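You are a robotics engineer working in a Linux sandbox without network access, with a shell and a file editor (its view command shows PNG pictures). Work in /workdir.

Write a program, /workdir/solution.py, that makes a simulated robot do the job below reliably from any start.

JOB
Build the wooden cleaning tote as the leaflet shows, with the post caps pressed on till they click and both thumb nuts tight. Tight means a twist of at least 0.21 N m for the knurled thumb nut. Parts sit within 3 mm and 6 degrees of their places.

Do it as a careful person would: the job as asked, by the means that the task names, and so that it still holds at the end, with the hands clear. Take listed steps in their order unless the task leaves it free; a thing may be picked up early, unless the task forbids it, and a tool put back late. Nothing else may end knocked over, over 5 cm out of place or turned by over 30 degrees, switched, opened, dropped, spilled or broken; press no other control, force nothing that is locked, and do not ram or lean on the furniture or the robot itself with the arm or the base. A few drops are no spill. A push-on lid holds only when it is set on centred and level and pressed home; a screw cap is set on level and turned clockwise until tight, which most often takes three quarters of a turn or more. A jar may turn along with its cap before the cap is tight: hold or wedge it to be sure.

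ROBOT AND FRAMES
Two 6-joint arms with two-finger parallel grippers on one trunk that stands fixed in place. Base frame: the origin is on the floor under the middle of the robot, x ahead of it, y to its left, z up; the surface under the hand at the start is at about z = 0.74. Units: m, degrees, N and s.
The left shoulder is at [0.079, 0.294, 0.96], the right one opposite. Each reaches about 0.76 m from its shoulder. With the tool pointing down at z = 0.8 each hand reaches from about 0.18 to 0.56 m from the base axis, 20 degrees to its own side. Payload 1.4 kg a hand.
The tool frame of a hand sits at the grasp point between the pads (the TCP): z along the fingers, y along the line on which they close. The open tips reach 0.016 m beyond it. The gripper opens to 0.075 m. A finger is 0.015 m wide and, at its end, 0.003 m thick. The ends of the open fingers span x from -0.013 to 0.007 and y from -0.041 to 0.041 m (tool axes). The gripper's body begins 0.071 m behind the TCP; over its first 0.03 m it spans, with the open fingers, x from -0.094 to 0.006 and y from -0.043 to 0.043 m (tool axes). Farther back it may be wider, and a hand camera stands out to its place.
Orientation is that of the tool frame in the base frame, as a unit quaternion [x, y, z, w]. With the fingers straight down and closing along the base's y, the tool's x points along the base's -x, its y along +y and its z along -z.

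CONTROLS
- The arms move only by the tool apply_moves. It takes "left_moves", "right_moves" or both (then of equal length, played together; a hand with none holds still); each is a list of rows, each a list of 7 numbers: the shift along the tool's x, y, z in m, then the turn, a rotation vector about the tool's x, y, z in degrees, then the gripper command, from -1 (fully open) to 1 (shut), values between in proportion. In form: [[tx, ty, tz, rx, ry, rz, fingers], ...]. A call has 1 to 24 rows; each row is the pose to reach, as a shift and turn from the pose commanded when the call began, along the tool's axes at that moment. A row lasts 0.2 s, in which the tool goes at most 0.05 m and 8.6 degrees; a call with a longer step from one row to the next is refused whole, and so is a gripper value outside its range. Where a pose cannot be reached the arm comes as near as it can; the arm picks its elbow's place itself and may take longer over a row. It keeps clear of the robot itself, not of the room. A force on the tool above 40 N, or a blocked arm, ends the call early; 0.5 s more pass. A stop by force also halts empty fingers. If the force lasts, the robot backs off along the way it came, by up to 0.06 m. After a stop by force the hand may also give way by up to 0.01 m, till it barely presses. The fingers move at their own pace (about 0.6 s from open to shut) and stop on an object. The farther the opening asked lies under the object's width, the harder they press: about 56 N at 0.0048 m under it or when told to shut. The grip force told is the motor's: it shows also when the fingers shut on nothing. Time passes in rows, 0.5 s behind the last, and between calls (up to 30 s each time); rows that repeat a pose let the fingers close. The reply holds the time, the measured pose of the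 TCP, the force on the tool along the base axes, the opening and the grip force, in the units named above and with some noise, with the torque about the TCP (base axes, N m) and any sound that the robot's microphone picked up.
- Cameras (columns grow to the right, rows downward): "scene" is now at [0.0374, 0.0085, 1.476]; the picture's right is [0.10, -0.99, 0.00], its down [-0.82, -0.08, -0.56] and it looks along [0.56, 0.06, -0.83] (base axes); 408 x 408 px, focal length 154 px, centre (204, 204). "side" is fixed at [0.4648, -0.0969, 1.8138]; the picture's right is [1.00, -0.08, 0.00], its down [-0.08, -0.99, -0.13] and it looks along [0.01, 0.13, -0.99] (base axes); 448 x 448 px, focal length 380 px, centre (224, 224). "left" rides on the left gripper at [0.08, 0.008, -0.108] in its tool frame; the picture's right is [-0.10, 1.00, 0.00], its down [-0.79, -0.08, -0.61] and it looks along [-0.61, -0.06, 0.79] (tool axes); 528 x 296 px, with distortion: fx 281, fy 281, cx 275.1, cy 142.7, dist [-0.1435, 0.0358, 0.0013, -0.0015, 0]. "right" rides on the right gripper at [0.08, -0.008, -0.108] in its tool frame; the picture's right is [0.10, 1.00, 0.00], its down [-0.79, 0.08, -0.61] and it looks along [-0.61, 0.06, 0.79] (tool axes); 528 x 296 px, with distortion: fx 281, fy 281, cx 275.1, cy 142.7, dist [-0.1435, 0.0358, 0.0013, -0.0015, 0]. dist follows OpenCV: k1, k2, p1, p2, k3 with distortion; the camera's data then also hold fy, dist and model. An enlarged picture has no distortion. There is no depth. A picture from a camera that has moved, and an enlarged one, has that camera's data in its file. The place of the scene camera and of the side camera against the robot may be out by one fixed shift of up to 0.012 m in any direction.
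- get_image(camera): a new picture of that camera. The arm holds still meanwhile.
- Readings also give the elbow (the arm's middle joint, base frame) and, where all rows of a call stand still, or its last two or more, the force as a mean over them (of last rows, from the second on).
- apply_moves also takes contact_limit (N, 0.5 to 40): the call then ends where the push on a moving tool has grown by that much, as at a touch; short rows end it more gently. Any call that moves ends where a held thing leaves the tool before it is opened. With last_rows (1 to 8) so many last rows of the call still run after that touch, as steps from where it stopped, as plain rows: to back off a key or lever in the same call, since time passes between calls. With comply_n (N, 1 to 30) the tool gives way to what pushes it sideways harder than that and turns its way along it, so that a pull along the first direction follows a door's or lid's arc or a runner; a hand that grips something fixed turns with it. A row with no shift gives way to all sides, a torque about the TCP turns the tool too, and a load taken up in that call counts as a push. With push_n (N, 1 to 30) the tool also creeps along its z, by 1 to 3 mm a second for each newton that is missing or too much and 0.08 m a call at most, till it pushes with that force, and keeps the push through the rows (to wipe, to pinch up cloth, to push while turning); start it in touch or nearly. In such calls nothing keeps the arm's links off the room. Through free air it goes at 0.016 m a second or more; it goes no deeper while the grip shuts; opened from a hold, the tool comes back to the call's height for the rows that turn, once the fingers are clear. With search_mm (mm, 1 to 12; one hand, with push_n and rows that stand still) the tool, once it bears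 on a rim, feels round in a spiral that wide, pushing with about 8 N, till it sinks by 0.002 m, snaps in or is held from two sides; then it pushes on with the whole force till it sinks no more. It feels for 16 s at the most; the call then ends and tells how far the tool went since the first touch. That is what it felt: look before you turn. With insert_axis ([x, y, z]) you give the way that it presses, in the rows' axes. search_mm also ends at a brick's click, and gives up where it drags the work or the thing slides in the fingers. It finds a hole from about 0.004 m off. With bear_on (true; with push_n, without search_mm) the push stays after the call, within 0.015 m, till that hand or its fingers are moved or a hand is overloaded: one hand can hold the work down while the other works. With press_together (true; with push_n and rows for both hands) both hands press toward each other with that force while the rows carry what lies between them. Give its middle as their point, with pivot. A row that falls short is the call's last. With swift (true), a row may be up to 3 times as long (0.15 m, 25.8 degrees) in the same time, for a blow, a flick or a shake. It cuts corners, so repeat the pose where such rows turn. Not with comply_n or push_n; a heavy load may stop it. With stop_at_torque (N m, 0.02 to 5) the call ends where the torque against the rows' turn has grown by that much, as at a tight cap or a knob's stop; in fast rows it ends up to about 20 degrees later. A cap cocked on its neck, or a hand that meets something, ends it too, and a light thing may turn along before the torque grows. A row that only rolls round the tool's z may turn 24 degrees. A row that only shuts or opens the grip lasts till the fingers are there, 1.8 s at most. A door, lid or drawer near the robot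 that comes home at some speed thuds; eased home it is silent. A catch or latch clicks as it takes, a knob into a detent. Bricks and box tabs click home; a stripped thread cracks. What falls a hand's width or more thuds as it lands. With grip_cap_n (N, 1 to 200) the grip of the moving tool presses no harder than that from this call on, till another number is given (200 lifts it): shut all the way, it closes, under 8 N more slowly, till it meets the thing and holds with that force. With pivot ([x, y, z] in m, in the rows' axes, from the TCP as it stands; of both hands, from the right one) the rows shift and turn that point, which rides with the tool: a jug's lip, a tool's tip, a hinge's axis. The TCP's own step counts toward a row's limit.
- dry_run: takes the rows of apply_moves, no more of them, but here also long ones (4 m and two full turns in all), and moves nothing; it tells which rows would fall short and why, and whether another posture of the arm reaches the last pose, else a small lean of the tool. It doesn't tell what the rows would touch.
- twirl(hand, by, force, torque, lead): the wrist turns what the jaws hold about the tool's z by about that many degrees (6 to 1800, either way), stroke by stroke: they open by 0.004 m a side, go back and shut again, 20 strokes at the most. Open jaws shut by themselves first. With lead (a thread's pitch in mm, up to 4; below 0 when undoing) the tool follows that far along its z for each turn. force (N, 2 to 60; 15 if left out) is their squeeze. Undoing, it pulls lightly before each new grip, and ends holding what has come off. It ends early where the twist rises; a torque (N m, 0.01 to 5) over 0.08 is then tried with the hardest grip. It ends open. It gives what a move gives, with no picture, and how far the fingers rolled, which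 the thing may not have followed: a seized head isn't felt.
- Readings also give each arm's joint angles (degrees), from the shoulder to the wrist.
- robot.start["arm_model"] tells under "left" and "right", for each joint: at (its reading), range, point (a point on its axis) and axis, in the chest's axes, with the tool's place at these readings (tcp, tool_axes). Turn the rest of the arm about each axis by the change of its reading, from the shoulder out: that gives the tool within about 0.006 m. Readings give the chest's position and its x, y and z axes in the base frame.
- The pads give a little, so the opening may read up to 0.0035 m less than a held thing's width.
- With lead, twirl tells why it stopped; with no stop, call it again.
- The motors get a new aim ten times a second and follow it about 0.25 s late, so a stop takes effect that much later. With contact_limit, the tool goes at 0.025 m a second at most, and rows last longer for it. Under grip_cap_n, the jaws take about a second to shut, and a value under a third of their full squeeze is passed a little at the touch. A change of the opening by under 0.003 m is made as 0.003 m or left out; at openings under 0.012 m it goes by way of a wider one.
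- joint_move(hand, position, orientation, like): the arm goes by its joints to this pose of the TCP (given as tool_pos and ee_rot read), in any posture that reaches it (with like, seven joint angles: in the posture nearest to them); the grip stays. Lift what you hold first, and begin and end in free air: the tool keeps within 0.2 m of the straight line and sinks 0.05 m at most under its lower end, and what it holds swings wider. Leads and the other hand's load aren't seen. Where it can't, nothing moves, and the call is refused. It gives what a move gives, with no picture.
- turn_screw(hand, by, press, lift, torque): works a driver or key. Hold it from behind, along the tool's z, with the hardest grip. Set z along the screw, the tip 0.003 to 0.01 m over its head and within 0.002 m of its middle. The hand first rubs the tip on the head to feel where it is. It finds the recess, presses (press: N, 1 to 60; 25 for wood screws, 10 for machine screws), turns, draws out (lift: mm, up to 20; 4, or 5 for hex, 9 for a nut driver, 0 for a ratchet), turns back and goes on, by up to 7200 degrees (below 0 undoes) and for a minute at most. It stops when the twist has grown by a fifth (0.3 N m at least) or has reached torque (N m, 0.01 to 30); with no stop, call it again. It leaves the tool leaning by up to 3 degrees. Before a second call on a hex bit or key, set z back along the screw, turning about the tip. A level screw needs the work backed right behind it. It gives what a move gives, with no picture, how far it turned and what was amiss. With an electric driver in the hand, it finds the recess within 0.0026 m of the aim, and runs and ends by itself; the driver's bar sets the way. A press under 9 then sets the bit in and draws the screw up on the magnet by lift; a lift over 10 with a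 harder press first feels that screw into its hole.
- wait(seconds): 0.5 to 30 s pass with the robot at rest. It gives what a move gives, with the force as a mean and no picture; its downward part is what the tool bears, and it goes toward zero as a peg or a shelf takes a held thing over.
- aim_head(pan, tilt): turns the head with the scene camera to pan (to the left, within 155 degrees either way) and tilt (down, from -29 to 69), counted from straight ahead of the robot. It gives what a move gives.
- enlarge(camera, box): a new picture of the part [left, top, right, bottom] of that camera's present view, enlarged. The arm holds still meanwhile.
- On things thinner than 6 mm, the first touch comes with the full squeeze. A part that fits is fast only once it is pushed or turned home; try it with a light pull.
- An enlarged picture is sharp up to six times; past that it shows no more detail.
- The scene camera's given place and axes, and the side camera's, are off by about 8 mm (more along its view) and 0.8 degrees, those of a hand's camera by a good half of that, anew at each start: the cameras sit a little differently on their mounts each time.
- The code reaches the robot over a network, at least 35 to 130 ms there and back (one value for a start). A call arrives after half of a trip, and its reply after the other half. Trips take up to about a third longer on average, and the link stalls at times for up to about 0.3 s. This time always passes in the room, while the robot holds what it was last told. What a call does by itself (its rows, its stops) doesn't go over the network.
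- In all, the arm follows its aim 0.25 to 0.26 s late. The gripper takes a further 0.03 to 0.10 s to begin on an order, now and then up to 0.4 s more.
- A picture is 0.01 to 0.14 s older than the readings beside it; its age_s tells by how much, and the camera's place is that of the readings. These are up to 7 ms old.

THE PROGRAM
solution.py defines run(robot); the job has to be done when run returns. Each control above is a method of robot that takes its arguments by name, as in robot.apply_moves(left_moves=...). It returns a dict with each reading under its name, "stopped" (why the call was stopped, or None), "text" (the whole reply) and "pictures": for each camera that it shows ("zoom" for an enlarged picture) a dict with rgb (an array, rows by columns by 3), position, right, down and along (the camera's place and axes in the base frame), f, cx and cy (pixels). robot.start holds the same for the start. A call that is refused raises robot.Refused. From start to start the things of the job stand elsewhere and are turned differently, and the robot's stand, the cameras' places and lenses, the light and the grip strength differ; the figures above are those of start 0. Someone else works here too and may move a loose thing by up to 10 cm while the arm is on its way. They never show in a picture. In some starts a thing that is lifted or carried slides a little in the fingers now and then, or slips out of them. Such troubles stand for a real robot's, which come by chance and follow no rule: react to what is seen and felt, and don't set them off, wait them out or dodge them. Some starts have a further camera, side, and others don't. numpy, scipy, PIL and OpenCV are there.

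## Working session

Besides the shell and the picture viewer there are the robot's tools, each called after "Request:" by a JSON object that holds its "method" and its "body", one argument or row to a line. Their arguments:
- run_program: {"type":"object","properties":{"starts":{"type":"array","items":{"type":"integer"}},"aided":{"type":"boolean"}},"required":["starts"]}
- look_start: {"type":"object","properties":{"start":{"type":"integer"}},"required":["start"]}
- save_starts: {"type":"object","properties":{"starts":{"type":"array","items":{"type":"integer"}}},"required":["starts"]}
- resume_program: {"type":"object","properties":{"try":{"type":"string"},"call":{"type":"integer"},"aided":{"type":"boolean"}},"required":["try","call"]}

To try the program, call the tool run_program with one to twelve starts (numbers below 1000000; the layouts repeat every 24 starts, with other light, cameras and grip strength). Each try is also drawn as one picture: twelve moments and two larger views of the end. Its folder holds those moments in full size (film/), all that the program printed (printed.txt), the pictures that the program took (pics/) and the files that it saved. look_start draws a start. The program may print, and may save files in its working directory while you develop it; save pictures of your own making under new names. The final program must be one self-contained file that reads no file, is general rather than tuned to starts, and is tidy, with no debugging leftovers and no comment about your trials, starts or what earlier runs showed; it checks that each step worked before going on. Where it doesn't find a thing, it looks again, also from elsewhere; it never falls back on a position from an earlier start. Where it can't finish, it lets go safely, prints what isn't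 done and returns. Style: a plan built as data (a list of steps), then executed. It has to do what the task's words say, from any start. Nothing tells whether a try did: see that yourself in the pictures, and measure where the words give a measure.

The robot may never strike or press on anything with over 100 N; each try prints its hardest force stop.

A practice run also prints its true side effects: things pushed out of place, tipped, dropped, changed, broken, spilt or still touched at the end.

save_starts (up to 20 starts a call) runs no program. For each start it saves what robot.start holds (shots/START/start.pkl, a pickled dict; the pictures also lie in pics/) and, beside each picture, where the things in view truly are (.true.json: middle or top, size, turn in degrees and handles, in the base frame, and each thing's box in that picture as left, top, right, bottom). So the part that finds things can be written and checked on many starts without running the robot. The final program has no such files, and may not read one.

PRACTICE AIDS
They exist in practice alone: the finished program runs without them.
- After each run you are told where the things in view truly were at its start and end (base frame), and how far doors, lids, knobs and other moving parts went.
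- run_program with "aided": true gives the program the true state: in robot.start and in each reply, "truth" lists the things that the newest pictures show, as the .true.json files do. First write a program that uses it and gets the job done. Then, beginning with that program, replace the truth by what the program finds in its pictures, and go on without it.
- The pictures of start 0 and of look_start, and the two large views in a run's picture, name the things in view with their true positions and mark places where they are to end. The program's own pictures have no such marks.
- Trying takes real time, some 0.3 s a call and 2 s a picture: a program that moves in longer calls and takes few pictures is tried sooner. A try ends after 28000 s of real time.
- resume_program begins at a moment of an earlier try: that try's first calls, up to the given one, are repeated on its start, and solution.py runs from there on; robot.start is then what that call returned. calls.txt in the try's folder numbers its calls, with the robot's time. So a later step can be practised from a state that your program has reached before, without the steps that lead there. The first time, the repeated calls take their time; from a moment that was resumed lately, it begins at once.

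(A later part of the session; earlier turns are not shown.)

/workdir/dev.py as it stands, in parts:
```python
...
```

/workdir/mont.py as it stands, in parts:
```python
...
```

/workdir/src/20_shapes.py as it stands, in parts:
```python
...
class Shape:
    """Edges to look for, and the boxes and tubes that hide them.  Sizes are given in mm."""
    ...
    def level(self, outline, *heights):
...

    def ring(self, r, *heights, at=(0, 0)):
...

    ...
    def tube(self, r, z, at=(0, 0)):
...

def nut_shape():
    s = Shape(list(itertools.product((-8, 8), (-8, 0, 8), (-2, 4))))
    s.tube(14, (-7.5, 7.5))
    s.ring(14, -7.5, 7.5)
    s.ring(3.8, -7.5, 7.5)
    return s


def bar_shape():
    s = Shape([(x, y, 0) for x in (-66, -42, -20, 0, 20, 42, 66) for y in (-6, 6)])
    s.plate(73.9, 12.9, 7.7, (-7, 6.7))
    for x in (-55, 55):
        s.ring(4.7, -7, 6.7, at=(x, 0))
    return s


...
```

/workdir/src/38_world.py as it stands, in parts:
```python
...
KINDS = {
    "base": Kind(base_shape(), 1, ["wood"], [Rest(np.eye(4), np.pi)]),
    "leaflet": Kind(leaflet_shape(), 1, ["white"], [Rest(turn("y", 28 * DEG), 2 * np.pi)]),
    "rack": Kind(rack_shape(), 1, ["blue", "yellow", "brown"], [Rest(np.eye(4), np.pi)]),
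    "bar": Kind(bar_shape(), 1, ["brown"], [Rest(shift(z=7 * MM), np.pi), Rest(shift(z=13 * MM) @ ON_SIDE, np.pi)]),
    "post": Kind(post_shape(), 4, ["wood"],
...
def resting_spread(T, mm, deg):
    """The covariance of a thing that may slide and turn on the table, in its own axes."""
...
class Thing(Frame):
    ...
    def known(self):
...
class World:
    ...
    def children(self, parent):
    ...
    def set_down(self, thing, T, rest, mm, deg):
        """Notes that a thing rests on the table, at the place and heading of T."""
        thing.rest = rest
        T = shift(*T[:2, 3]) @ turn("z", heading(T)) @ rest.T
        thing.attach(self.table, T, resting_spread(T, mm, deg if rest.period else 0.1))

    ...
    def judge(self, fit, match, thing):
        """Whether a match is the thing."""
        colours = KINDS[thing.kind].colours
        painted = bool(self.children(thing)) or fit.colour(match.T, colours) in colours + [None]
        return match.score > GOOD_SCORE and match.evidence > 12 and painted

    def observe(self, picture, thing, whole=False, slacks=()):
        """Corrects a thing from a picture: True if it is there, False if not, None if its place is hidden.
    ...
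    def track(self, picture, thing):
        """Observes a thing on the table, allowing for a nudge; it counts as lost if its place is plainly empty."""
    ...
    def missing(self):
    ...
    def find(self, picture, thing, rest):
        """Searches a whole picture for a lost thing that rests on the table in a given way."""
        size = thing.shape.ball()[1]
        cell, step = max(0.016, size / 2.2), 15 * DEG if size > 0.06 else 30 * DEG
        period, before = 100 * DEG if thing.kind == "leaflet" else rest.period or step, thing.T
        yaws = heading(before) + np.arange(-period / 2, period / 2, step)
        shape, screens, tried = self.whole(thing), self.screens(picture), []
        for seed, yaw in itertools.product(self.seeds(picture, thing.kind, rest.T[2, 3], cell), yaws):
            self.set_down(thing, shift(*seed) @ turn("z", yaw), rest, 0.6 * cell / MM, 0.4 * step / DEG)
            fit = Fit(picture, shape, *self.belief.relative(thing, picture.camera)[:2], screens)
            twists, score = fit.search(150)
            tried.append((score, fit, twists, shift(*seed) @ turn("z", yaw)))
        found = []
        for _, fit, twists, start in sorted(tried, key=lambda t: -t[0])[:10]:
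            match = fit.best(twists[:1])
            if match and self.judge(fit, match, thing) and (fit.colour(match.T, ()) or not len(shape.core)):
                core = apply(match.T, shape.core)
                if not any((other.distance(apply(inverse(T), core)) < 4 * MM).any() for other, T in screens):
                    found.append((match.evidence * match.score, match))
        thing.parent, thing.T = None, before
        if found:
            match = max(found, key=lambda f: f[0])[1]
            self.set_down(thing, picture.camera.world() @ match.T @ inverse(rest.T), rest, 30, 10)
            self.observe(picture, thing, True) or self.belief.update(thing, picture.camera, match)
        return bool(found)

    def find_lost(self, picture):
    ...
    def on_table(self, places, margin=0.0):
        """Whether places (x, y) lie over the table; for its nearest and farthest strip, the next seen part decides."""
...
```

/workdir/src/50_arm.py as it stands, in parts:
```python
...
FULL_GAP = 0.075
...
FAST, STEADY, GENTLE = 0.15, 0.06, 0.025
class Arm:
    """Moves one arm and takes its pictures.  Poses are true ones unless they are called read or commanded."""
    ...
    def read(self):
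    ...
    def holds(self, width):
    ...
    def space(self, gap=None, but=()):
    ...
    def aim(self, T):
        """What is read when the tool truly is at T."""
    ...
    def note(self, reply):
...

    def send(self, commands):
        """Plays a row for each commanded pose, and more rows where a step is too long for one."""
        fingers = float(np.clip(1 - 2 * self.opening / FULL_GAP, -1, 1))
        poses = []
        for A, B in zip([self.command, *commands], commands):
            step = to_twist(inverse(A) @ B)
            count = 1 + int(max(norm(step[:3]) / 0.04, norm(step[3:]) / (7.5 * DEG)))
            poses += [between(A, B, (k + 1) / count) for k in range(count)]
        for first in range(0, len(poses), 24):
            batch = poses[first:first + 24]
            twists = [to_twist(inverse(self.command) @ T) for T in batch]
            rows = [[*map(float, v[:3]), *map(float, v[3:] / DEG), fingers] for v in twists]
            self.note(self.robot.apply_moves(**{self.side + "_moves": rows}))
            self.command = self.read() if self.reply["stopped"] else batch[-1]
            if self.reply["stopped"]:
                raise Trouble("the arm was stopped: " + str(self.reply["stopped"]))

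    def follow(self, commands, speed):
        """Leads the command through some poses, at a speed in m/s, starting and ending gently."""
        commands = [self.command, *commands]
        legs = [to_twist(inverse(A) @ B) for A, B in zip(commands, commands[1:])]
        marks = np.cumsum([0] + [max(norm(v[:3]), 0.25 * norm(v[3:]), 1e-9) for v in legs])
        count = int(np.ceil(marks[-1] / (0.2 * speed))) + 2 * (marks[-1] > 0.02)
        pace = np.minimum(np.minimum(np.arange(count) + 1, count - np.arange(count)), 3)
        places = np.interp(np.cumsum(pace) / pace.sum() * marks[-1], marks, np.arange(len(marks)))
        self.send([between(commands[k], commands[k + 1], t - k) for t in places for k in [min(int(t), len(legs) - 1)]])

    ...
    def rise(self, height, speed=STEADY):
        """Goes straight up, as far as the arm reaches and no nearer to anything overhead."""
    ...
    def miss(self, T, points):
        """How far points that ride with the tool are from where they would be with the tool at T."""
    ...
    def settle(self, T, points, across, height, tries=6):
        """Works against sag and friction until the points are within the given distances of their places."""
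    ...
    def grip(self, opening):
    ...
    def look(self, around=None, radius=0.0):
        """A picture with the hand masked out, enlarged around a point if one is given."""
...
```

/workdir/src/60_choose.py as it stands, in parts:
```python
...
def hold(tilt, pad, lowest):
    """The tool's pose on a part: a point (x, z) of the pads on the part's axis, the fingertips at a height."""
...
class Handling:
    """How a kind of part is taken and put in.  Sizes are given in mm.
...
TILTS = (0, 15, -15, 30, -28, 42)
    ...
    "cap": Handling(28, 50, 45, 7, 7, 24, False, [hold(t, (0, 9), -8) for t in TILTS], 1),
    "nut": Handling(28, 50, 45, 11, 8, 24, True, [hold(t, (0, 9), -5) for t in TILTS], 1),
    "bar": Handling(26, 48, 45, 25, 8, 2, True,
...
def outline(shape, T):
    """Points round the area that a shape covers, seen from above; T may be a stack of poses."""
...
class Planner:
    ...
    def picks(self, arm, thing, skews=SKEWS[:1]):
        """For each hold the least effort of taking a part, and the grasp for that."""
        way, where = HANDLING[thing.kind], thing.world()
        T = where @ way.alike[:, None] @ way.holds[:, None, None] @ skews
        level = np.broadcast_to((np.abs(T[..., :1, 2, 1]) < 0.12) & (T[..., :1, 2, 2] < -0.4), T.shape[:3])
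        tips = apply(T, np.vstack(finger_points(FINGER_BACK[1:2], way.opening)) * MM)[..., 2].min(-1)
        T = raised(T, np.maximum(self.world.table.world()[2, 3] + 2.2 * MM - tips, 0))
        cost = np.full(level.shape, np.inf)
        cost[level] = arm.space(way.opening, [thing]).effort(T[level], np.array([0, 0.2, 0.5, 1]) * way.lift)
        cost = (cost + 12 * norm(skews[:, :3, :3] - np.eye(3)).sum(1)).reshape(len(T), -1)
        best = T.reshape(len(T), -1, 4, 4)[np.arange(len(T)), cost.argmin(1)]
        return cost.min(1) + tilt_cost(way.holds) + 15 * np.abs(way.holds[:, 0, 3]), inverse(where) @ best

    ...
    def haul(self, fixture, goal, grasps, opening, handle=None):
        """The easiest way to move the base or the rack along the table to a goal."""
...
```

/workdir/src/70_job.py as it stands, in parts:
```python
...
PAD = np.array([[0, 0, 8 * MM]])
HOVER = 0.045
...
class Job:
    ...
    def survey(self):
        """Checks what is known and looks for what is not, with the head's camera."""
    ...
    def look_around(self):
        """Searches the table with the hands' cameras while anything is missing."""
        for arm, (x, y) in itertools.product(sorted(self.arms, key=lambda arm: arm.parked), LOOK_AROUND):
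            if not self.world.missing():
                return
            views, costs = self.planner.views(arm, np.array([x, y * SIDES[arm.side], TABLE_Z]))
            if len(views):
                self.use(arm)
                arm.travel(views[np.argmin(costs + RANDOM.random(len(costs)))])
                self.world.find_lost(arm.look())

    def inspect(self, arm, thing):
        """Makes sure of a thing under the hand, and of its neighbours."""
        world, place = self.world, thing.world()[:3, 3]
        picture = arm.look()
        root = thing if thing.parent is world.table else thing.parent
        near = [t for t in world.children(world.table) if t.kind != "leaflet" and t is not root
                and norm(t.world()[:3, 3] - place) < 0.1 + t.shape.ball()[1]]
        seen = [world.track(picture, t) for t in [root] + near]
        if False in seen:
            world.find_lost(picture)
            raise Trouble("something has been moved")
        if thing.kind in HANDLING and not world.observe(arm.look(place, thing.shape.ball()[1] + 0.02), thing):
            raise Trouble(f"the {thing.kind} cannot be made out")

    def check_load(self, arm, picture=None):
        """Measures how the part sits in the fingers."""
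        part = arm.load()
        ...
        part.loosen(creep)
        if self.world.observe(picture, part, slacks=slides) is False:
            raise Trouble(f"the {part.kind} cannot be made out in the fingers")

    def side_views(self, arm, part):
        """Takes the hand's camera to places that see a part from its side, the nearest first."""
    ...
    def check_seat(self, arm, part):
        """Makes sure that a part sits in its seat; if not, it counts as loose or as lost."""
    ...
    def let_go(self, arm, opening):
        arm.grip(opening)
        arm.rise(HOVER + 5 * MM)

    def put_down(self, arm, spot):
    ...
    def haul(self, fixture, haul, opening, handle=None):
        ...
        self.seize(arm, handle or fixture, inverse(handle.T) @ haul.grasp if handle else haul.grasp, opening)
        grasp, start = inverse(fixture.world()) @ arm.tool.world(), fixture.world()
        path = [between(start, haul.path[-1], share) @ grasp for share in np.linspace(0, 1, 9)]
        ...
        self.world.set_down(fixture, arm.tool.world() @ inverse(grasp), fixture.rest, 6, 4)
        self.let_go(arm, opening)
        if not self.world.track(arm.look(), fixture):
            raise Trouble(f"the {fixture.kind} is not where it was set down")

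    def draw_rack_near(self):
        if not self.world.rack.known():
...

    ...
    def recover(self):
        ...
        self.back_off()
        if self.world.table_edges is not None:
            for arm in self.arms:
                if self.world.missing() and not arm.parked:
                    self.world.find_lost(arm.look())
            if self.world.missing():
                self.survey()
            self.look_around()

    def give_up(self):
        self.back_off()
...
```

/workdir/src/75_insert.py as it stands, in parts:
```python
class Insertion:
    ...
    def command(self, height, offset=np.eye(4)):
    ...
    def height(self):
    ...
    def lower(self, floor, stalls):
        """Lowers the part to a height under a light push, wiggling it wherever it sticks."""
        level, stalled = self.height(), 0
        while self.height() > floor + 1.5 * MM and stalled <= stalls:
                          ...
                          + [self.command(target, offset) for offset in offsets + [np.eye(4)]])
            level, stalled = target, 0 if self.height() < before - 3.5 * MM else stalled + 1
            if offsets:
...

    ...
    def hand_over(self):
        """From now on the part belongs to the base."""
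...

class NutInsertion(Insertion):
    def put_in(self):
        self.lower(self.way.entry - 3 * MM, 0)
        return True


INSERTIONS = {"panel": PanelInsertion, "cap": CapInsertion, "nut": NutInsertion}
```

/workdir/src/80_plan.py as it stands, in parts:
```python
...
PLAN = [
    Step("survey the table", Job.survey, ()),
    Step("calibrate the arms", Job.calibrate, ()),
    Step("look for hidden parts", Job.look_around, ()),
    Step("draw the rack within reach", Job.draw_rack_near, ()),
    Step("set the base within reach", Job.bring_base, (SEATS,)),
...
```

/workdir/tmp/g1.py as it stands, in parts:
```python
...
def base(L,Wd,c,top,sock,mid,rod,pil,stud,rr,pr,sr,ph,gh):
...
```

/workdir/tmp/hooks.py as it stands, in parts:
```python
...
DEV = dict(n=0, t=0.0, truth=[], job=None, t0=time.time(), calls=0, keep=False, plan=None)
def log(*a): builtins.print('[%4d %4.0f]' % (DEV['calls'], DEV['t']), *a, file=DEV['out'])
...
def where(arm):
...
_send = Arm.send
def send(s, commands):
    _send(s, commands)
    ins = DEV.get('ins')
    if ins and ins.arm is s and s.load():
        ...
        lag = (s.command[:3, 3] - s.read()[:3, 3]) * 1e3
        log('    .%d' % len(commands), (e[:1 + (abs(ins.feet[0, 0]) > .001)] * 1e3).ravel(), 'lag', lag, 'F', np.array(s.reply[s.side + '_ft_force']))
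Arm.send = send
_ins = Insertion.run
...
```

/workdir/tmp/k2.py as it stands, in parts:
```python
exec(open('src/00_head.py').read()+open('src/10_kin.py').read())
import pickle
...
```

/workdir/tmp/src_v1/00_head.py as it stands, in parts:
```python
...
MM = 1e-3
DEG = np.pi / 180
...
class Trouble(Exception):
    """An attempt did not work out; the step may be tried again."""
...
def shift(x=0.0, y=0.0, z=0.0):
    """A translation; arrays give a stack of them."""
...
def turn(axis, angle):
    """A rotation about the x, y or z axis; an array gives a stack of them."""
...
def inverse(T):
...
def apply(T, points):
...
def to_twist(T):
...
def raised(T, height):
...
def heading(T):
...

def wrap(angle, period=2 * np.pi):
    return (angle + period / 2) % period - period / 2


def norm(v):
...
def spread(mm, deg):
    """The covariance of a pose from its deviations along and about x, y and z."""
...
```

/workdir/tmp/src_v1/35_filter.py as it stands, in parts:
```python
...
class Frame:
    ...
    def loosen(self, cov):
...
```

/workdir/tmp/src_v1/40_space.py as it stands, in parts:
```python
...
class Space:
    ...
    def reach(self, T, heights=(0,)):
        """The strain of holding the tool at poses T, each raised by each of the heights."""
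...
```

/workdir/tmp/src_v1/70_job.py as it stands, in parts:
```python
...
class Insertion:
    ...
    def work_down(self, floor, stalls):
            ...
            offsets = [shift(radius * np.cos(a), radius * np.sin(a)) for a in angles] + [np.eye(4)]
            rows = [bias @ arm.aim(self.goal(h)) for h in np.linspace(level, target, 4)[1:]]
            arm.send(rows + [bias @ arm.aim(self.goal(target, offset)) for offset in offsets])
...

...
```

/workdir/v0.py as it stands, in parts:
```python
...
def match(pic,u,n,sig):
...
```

View /workdir/runs/012_start1/film.png

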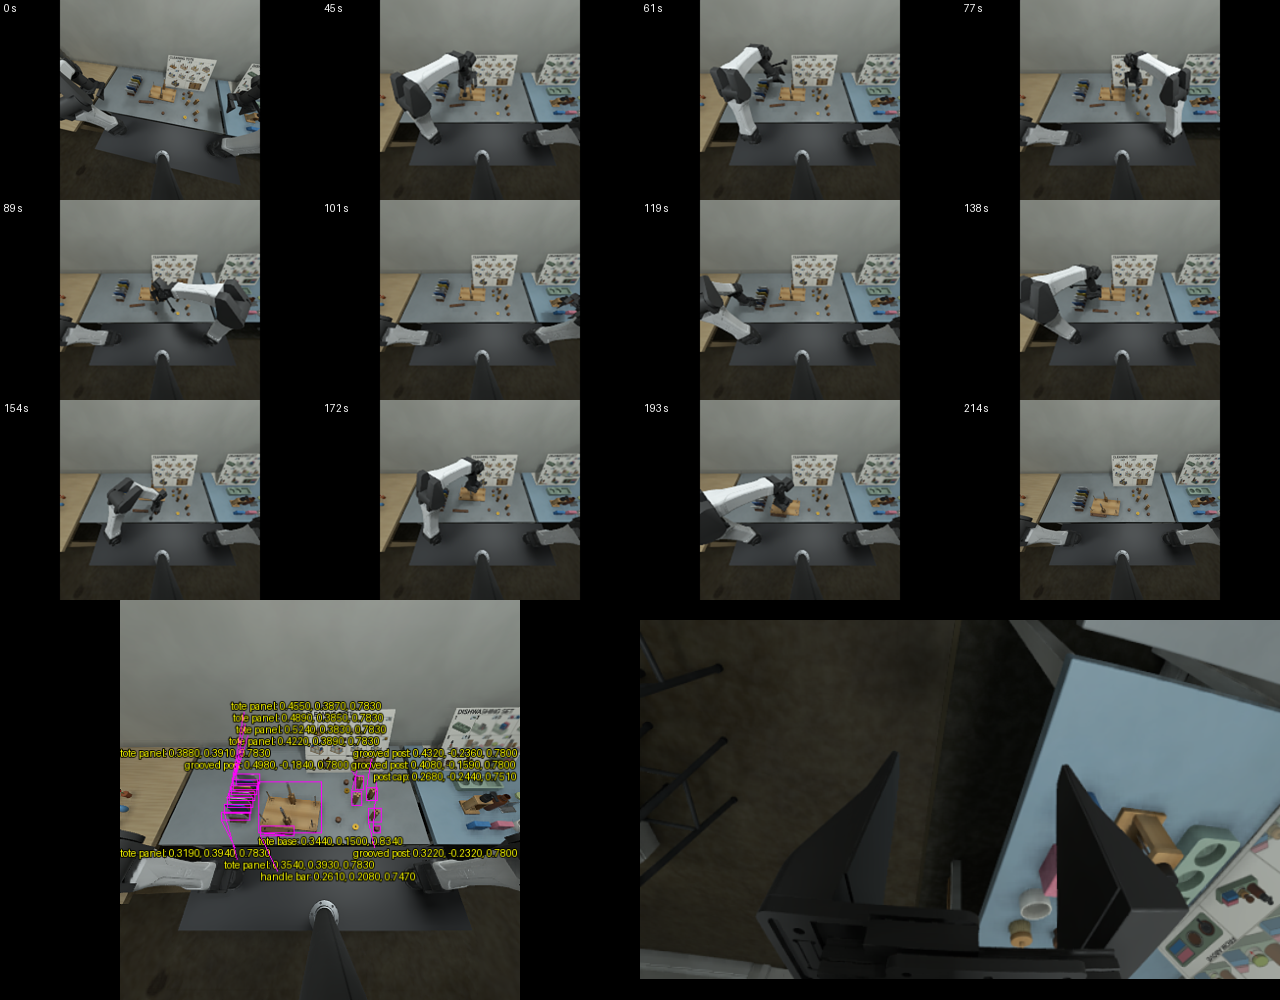

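```bash
cd /workdir/runs && python3 ../mont.py /workdir/tmp/m.png 2 1 012_start1/o0035.jpg 012_start1/o0038.jpg 012_start0/o0048.jpg 012_start0/o0052.jpg; cat ../tmp/t4.py | head -40; ls ../shots
```

```text
exec(open('dev.py').read())
def survey(s):
    L=pickle.load(open(f'runs/007_start{s}/log.pkl','rb'));W=World()
    data=stitch([e['pic'] for e in L if e['name'][0]=='t'])
    W.head=Frame(W.belief,W.floor,camera_pose(data),spread((6,6,9),.6));pic=Picture(data,W.head);W.map_table(pic)
    return L,W,pic
if __name__=='__main__':
  ims=[]
  for s in map(int,sys.argv[1:]):
    t0=time.time();L,W,pic=survey(s)
    of=W.find
    def find(p,t,r):
        t1=time.time();ok=of(p,t,r)
        if ok:
            f=W.fit(p,t,True);m=f.best();core=t.shape.core
            hue=np.median(sample(p.hues(),p.project(apply(m.T,core))[None])[0],0) if len(core) else ''
            print(' ',t.kind,'%.2f %d'%(m.score,m.evidence),hue,'%.1fs'%(time.time()-t1),end=';')
        else: print(' no',t.kind,'%.1fs'%(time.time()-t1),end=';')
        return ok
    W.find=find;W.find_lost(pic)
    print([(W.observe(pic,p),p.colour) for p in W.all('panel')] if W.rack.known() else '',s,time.time()-t0)
    im=overlay(pic,W.screens(pic),1,.8);ims.append(im)
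  mont(ims,'tmp/m.png',1)
0
1
10
11
2
3
4
5
6
7
8
9
```

View /workdir/tmp/m.png

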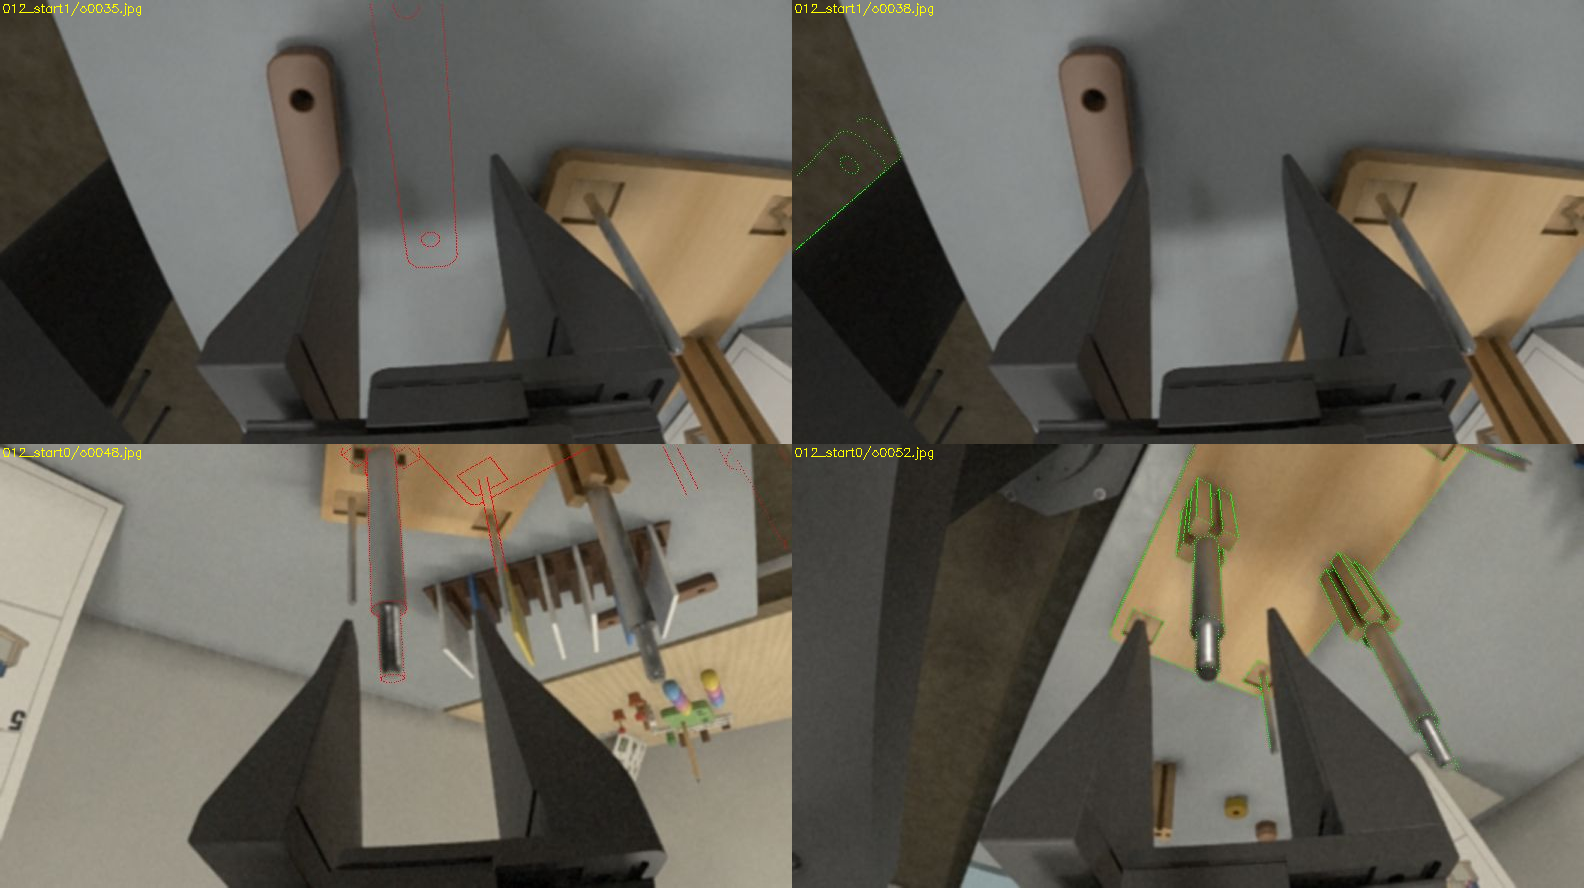

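```bash
cd /workdir && cat > tmp/ed.py <<'EOF'
def sub(path, old, new):
    path='/workdir/'+path; s=open(path).read(); assert s.count(old)==1, (path, old[:70], s.count(old)); open(path,'w').write(s.replace(old,new))
def between(path, a, b, new):
    path='/workdir/'+path; s=open(path).read(); assert s.count(a)==1, (path, a, s.count(a)); i=s.index(a); j=s.index(b,i+1); open(path,'w').write(s[:i]+new+s[j:])
EOF
python3 - <<'EOF'
exec(open('/workdir/tmp/ed.py').read())
between('src/20_shapes.py','def nut_shape','def bar_shape','''def nut_shape():
    s = Shape(list(itertools.product((-8, 8), (-8, 0, 8), (0, 5))))
    s.tube(13.9, (-3.6, 7.5))
    s.tube(9, (-7.5, -3.6))
    s.ring(14, -3.6, 7.5)
    s.ring(9, -7.5)
    s.ring(4.4, -7.5, 7.5)
    return s


''')
sub('src/60_choose.py','"nut": Handling(28, 50, 45, 11, 8, 24, True, [hold(t, (0, 9), -5) for t in TILTS], 1)','"nut": Handling(28, 50, 45, 11, 8, 24, False, [hold(t, (0, 9), -3) for t in TILTS], 1)')
sub('src/00_head.py','def wrap(angle','''def level(T):
    """The place and the heading of a pose, without its height and its tilt."""
    return shift(T[0, 3], T[1, 3]) @ turn("z", heading(T))


def wrap(angle''')
sub('src/38_world.py','T = shift(*T[:2, 3]) @ turn("z", heading(T)) @ rest.T','T = level(T) @ rest.T')
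between('src/50_arm.py','    def send(self','    def follow(','''    def send(self, commands, torque=None):
        """Plays a row for each commanded pose, and more rows where a step is too long for one.

        With a torque, the rows end where the twist has grown by that much; the result tells whether they did.
        """
        fingers = float(np.clip(1 - 2 * self.opening / FULL_GAP, -1, 1))
        options, poses = {"stop_at_torque": torque} if torque else {}, []
        for A, B in zip([self.command, *commands], commands):
            step = to_twist(inverse(A) @ B)
            count = 1 + int(max(norm(step[:3]) / 0.04, norm(step[3:]) / (7.6 * DEG)))
            poses += [between(A, B, (k + 1) / count) for k in range(count)]
        for first in range(0, len(poses), 24):
            batch = poses[first:first + 24]
            twists = [to_twist(inverse(self.command) @ T) for T in batch]
            rows = [[*map(float, v[:3]), *map(float, v[3:] / DEG), fingers] for v in twists]
            self.note(self.robot.apply_moves(**{self.side + "_moves": rows}, **options))
            stop = self.reply["stopped"]
            self.command = self.read() if stop else batch[-1]
            if stop and torque and "torque" in stop:
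                return True
            if stop:
                raise Trouble("the arm was " + stop)
        return False

''')
J='src/70_job.py'
sub(J,'''        seen = [world.track(picture, t) for t in [root] + near]
        if False in seen:
            world.find_lost(picture)
''','''        if False in [world.track(picture, t) for t in [root] + near]:
''')
sub(J,'''                self.world.find_lost(arm.look())

    def inspect''','''                lost = self.world.missing()
                self.world.find_lost(arm.look())
                for thing in lost:
                    if thing.known() and not any(self.world.track(arm.look(), thing)
                                                 for _ in self.side_views(arm, thing) if thing.known()):
                        thing.parent = None

    def inspect''')
between(J,'        if self.world.table_edges is not None:\n            for arm','    def give_up','''        if self.world.missing():
            self.survey()
            self.look_around()

''')
between(J,'        grasp, start = inverse(fixture.world()) @ arm.tool.world(), fixture.world()','    def draw_rack_near','''        self.drag(arm, fixture, haul.path[1:])
        arm.grip(opening)
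        arm.rise(HOVER + 5 * MM)
        self.world.set_down(fixture, fixture.world(), fixture.rest, 3, 2)
        if not self.world.track(arm.look(), fixture):
            fixture.parent = None
            raise Trouble(f"the {fixture.kind} is not where it was set down")

    def drag(self, arm, fixture, path):
        """Leads a gripped fixture through some poses; it may turn in the fingers, so it is watched on the way."""
        world, start = self.world, arm.tool.world()
        attitude, sag = inverse(level(start)) @ start, arm.command @ inverse(arm.aim(start))
        lift = 7 * MM if fixture is world.base else 0
        for goal in path:
            for _ in range(4):
                grasp = inverse(level(fixture.world())) @ level(arm.tool.world())
                T = level(goal) @ grasp @ attitude
                if np.isinf(arm.space().reach(T)):
                    raise Trouble(f"the {fixture.kind} has to be gripped anew")
                arm.follow([raised(sag @ arm.aim(T), lift)], STEADY)
                world.set_down(fixture, level(arm.tool.world()) @ inverse(grasp), fixture.rest, 4, 3)
                fixture.loosen(spread(1.5, 1))
                if world.track(arm.look(), fixture) is False:
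                    raise Trouble(f"the {fixture.kind} does not come along")
                if norm(outline(fixture.shape, fixture.world()) - outline(fixture.shape, goal)).max() < 0.016:
                    break
            else:
                raise Trouble(f"the {fixture.kind} sticks")
        arm.follow([sag @ arm.aim(level(arm.tool.world()) @ attitude)], GENTLE)

''')
sub(J,'''        arm.grip(opening)
        arm.rise(HOVER + 5 * MM)
        self.world.set_down(fixture, fixture''','''        self.let_go(arm, opening)
        self.world.set_down(fixture, fixture''')
sub(J,'''        if self.world.observe(picture, part, slacks=slides) is False:''','''        if self.world.observe(picture, part, slacks=slides) is False:''')
sub('src/38_world.py','''        colours = KINDS[thing.kind].colours
        painted = bool(self.children(thing)) or fit''','''        colours = KINDS[thing.kind].colours
        painted = bool(self.children(thing)) or isinstance(thing.parent, Tool) or fit''')
sub('src/38_world.py','''                core = apply(match.T, shape.core)
                if not any(''','''                core, place = apply(match.T, shape.core), (picture.camera.world() @ match.T)[:2, 3]
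                if self.on_table(place, -0.02) and not any(''')
between('src/75_insert.py','class NutInsertion','INSERTIONS =','''class NutInsertion(Insertion):
    """A nut is started on its stud and run down by strokes of the wrist, till the twist rises."""

    def __init__(self, job, arm, seat):
        super().__init__(job, arm, seat)
        self.turn = np.eye(4)
        angles = -np.arange(48) * 7.5 * DEG
        easy = arm.space().reach(self.goal(0, turn("z", angles)), (0, self.way.entry + 0.025)) < 1.2
        spans = [np.roll(easy, -k).argmin() for k in range(len(angles))]
        self.turn, self.stroke = turn("z", angles[np.argmax(spans)]), turn("z", angles[:max(spans)])

    def put_in(self):
        self.lower(self.way.entry - 3 * MM, 0)
        return True


''')
sub('tmp/hooks.py','''def send(s, commands):
    _send(s, commands)
''','''def send(s, commands, torque=None):
    r = _send(s, commands, torque)
''')
sub('tmp/hooks.py','''np.array(s.reply[s.side + '_ft_force']))
Arm.send''','''np.array(s.reply[s.side + '_ft_force']), 'M', np.array(s.reply[s.side + '_torque']) * 1e3)
    return r
Arm.send''')
EOF
cat > tmp/e4.py <<'EOF'
def tq(arm):
    F = np.array(arm.reply[arm.side + '_ft_force']); M = np.array(arm.reply[arm.side + '_torque']); R = arm.read()[:3, :3]
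    return 'Mz %.2f tau6 %.2f F %s lag %.1f' % (M[2], (M + np.cross(R[:, 0] * .044, F))[2], F, to_twist(inverse(arm.read()) @ arm.command)[5] / DEG)
def nut_finish(s):
    arm, job, w = s.arm, s.job, s.world
    h = s.height(); log('NUT touch', h * 1e3, len(s.stroke), where(arm))
    r = arm.send([s.command(h - 6 * MM, T) for T in s.stroke], 0.35); log('NUT first', r, s.height() * 1e3, tq(arm), where(arm))
    h = s.height()
    for up in (0, 3, 6):
        arm.send([s.command(h + up * MM, s.stroke[-1])] * 2); log('NUT pull', up, s.height() * 1e3, tq(arm))
    arm.send([s.command(h - MM, s.stroke[-1])] * 2)
    grasp = inverse(s.part.T); s.hand_over(); part = s.part; part.T = raised(part.T, h); DEV['ins'] = None
    pads = shift(*(inverse(hold(0, (0, 9), -3)) @ np.eye(4))[:3, 3])
    def goal(h, T): return w.base.world() @ s.seat.T @ raised(T, h) @ s.turn @ hold(0, (0, 9), -3)
    for k in range(22):
        arm.grip(0.046)
        arm.send([s.sag @ arm.aim(goal(h + MM, T)) for T in s.stroke[::-1]])
        pic = arm.look(part.world()[:3, 3], .05); w.base.loosen(resting_spread(w.base.T, 1, 1)); part.loosen(spread((0, 0, .7), 0))
        w.track(pic, w.base); seen = w.observe(pic, part); h = part.T[2, 3] - s.seat.T[2, 3]
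        log('NUT stroke', k, seen, 'h %.1f' % (h * 1e3), 'yaw %.1f' % (heading(w.base.world()) / DEG), w.base.world()[:2, 3] * 1e3)
        if not seen: break
        arm.settle(goal(h, s.stroke[0]), PAD, MM, 1.5 * MM, 3); sag = arm.command @ inverse(arm.aim(goal(h, s.stroke[0])))
        arm.grip(0)
        if not arm.holds(.028): break
        r = arm.send([sag @ arm.aim(goal(h - MM, T)) for T in s.stroke[1:]], 0.35); log('NUT turned', r, tq(arm), (arm.miss(goal(h, s.stroke[-1]), PAD) * 1e3).ravel(), where(arm))
        if r:
            for j in range(10):
                arm.send([arm.command @ turn('z', 3 * DEG)] * 2); pic = arm.look(part.world()[:3, 3], .05); w.base.loosen(resting_spread(w.base.T, 1, 1)); w.track(pic, w.base)
                log('NUT more', tq(arm), 'yaw %.1f' % (heading(w.base.world()) / DEG), [t['yaw'] for t in DEV['truth'] if 'base' in t['name']], 'q6 %.1f' % (arm.tool.q[5] / DEG))
            arm.command = arm.read(); break
    job.let_go(arm, .046); job.world.track(arm.look(), job.world.base); job.check_seat(arm, s.part)
NutInsertion.finish = nut_finish
DEV['keep'] = True
DEV['plan'] = PLAN[:5] + PLAN[-5:-3]
ATTEMPTS = 5
EOF
sed -i 's/level, stalled = self.height(), 0/aimed, stalled = self.height(), 0/; s/np.linspace(level, target, 4)/np.linspace(aimed, target, 4)/; s/level, stalled = target, 0 if/aimed, stalled = target, 0 if/' src/75_insert.py
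sed -i 's/        level = np.broadcast_to((np.abs(T/        square = np.broadcast_to((np.abs(T/; s/np.full(level.shape, np.inf)/np.full(square.shape, np.inf)/; s/cost\[level\] = arm.space(way.opening, \[thing\]).effort(T\[level\]/cost[square] = arm.space(way.opening, [thing]).effort(T[square]/' src/60_choose.py
grep -n "level" src/[3-8]*.py | cut -c1-110 | grep -v "level(" ; ./build.sh tmp/hooks.py tmp/e4.py
```

```text
src/30_vision.py:89:    def edge_map(self, level):
src/30_vision.py:90:        """Edge strength in eight directions, pooled over cells of 2 ** level pixels."""
src/30_vision.py:98:        if level not in self.maps:
src/30_vision.py:99:            cell = 2 ** level
src/30_vision.py:100:            self.maps[level] = np.array([cv2.GaussianBlur(cv2.dilate(m, np.ones((cell + 1
src/30_vision.py:102:        return self.maps[level]
src/30_vision.py:158:        for level in (top, *range(top, -1, -1), 0):
src/30_vision.py:161:            maps = self.picture.edge_map(level)
src/30_vision.py:162:            cells = ((u + (twists @ flow.reshape(-1, 6).T).reshape(len(twists), -1, 2)) /
src/30_vision.py:165:            apart = twists @ np.linalg.cholesky(stiffness + 1e-6 * np.eye(6)) / 2 ** leve
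src/30_vision.py:170:            twists, cov = twists[best], np.linalg.inv(self.weight + stiffness / 4 ** leve
built 2162
```

```bash
cd /workdir && sed -i 's/\([ (=]\)level(\(T\|start\|fixture\|arm\|goal\)/\1planar(\2/g; s/^def level(/def planar(/' src/00_head.py src/38_world.py src/70_job.py && grep -n "planar(" src/*.py | wc -l && grep -n "[^.]level(" src/*.py; ./build.sh tmp/hooks.py tmp/e4.py; python3 -m pyflakes solution.py 2>/dev/null | head
```

```text
7
src/20_shapes.py:19:    def level(self, outline, *heights):
built 2162
```

Request:
{"method": "run_program", "body": {
  "starts": [0,1,5],
  "aided": true
}}

```text
start 0: the program ran to its end; ended at 329 s after 191 calls; force stops 0; side effects: none; picture: runs/013_start0/film.png
truly, at the start (base frame, m): tote base middle [0.555, 0.201, 0.834], turned 174.0 degrees; grooved post middle [0.477, -0.415, 0.78], turned -153.0 degrees; grooved post middle [0.426, 0.074, 0.78], turned 12.0 degrees; grooved post middle [0.38, -0.198, 0.78], turned 14.0 degrees; grooved post middle [0.405, -0.099, 0.78], turned -70.0 degrees; tote panel middle [0.352, 0.427, 0.783], turned -106.0 degrees; tote panel middle [0.417, 0.408, 0.783], turned -106.0 degrees; tote panel middle [0.45, 0.399, 0.783], turned -106.0 degrees; tote panel middle [0.548, 0.37, 0.783], turned -106.0 degrees; tote panel middle [0.385, 0.418, 0.783], turned -106.0 degrees; tote panel middle [0.515, 0.38, 0.783], turned -106.0 degrees; tote panel middle [0.482, 0.389, 0.783], turned -106.0 degrees; handle bar middle [0.354, 0.063, 0.747], turned -12.0 degrees; post cap middle [0.572, -0.044, 0.751], turned -98.0 degrees; post cap middle [0.323, -0.157, 0.751], turned 132.0 degrees; post cap middle [0.522, 0.03, 0.751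], turned -33.0 degrees
truly, at the end (base frame, m): tote base middle [0.518, 0.201, 0.834], turned 178.0 degrees; grooved post middle [0.477, -0.415, 0.78], turned -153.0 degrees; grooved post middle [0.324, -0.082, 0.78], turned -149.0 degrees; grooved post middle [0.38, -0.198, 0.78], turned 14.0 degrees; grooved post middle [0.405, -0.099, 0.78], turned -70.0 degrees; tote panel middle [0.352, 0.427, 0.783], turned -106.0 degrees; tote panel middle [0.417, 0.408, 0.783], turned -106.0 degrees; tote panel middle [0.45, 0.399, 0.783], turned -106.0 degrees; tote panel middle [0.548, 0.37, 0.783], turned -106.0 degrees; tote panel middle [0.385, 0.418, 0.783], turned -106.0 degrees; tote panel middle [0.515, 0.38, 0.783], turned -106.0 degrees; tote panel middle [0.482, 0.389, 0.783], turned -106.0 degrees; handle bar middle [0.373, 0.546, 0.747], turned 91.0 degrees; post cap middle [0.572, -0.044, 0.751], turned -98.0 degrees; post cap middle [0.323, -0.157, 0.751], turned 132.0 degrees; post cap middle [0.466, -0.028, 0.751], turned -108.0 degrees
set the base within reach: the base sticks
set the base within reach: the base sticks
set the base within reach: the base sticks
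set the base within reach: the base sticks
set the base within reach: the base sticks
Not done: set the base within reach; put in the handle bar; put in the thumb nut 1

start 1: the program ran to its end; ended at 208 s after 145 calls; force stops 0; side effects: none; picture: runs/013_start1/film.png
truly, at the start (base frame, m): tote base middle [0.486, 0.09, 0.834], turned 86.0 degrees; grooved post middle [0.408, -0.159, 0.78], turned 142.0 degrees; grooved post middle [0.432, -0.236, 0.78], turned 118.0 degrees; grooved post middle [0.322, -0.232, 0.78], turned -141.0 degrees; grooved post middle [0.498, -0.184, 0.78], turned 175.0 degrees; tote panel middle [0.423, 0.412, 0.783], turned -95.0 degrees; tote panel middle [0.491, 0.407, 0.783], turned -95.0 degrees; tote panel middle [0.525, 0.404, 0.783], turned -95.0 degrees; tote panel middle [0.627, 0.396, 0.783], turned -95.0 degrees; tote panel middle [0.457, 0.409, 0.783], turned -95.0 degrees; tote panel middle [0.593, 0.398, 0.783], turned -95.0 degrees; tote panel middle [0.559, 0.401, 0.783], turned -95.0 degrees; handle bar middle [0.36, 0.233, 0.747], turned -174.0 degrees; post cap middle [0.268, -0.244, 0.751], turned 22.0 degrees; post cap middle [0.522, -0.126, 0.751], turned -98.0 degrees; post cap middle [0.546, -0.176, 0.751], turned 121.0 degrees
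truly, at the end (base frame, m): tote base middle [0.486, 0.09, 0.834], turned 86.0 degrees; grooved post middle [0.408, -0.159, 0.78], turned 142.0 degrees; grooved post middle [0.432, -0.236, 0.78], turned 118.0 degrees; grooved post middle [0.322, -0.232, 0.78], turned -141.0 degrees; grooved post middle [0.498, -0.184, 0.78], turned 175.0 degrees; tote panel middle [0.403, 0.41, 0.783], turned -94.0 degrees; tote panel middle [0.472, 0.406, 0.783], turned -95.0 degrees; tote panel middle [0.506, 0.404, 0.783], turned -94.0 degrees; tote panel middle [0.608, 0.396, 0.783], turned -94.0 degrees; tote panel middle [0.438, 0.409, 0.783], turned -94.0 degrees; tote panel middle [0.574, 0.399, 0.783], turned -94.0 degrees; tote panel middle [0.54, 0.401, 0.783], turned -94.0 degrees; handle bar middle [0.36, 0.233, 0.747], turned -174.0 degrees; post cap middle [0.268, -0.244, 0.751], turned 22.0 degrees; post cap middle [0.522, -0.126, 0.751], turned -98.0 degrees; post cap middle [0.546, -0.176, 0.751], turned 121.0 degrees
draw the rack within reach: the rack sticks
draw the rack within reach: the rack sticks
draw the rack within reach: the rack sticks
draw the rack within reach: the rack sticks
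draw the rack within reach: the rack sticks
Not done: draw the rack within reach; set the base within reach; put in the handle bar; put in the thumb nut 1

start 5: the program ran to its end; ended at 563 s after 396 calls; force stops 0; side effects: none; picture: runs/013_start5/film.png
truly, at the start (base frame, m): tote base middle [0.426, 0.154, 0.834], turned -89.0 degrees; grooved post middle [0.375, -0.326, 0.78], turned -78.0 degrees; grooved post middle [0.376, -0.096, 0.78], turned 69.0 degrees; grooved post middle [0.487, -0.244, 0.78], turned -103.0 degrees; grooved post middle [0.226, 0.013, 0.78], turned 45.0 degrees; tote panel middle [0.285, 0.366, 0.783], turned -92.0 degrees; tote panel middle [0.353, 0.363, 0.783], turned -92.0 degrees; tote panel middle [0.387, 0.362, 0.783], turned -92.0 degrees; tote panel middle [0.489, 0.357, 0.783], turned -92.0 degrees; tote panel middle [0.319, 0.365, 0.783], turned -92.0 degrees; tote panel middle [0.455, 0.359, 0.783], turned -92.0 degrees; tote panel middle [0.421, 0.36, 0.783], turned -92.0 degrees; handle bar middle [0.252, 0.146, 0.747], turned -1.0 degrees; post cap middle [0.495, -0.368, 0.751], turned -49.0 degrees; post cap middle [0.378, -0.425, 0.751], turned -33.0 degrees; post cap middle [0.472, -0.056, 0.751], turned 149.0 degrees
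truly, at the end (base frame, m): tote base middle [0.328, 0.337, 0.834], turned 107.0 degrees; grooved post middle [0.375, -0.326, 0.78], turned -78.0 degrees; grooved post middle [0.376, -0.096, 0.78], turned 69.0 degrees; grooved post middle [0.487, -0.244, 0.78], turned -103.0 degrees; grooved post middle [0.226, 0.013, 0.78], turned 45.0 degrees; tote panel middle [0.168, 0.489, 0.783], turned -78.0 degrees; tote panel middle [0.231, 0.524, 0.783], turned -78.0 degrees; tote panel middle [0.262, 0.535, 0.783], turned -78.0 degrees; tote panel middle [0.37, 0.514, 0.783], turned -78.0 degrees; tote panel middle [0.195, 0.512, 0.783], turned -78.0 degrees; tote panel middle [0.329, 0.551, 0.783], turned -78.0 degrees; tote panel middle [0.292, 0.547, 0.783], turned -78.0 degrees; handle bar middle [0.328, 0.337, 0.912], turned -73.0 degrees; post cap middle [0.495, -0.368, 0.751], turned -49.0 degrees; post cap middle [0.378, -0.425, 0.751], turned -33.0 degrees; post cap middle [0.472, -0.056, 0.751], turned 149.0 degrees
put in the thumb nut 1: the nut is not in its seat
put in the thumb nut 1: the base is not where it was
put in the thumb nut 1: the base is not to be seen
put in the thumb nut 1: the base is not to be seen
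put in the thumb nut 1: the base is not to be seen
let go: the arm was stopped in row 13 (left hand): the held thing left the tool; the commanded pose is now the
Not done: put in the thumb nut 1
```

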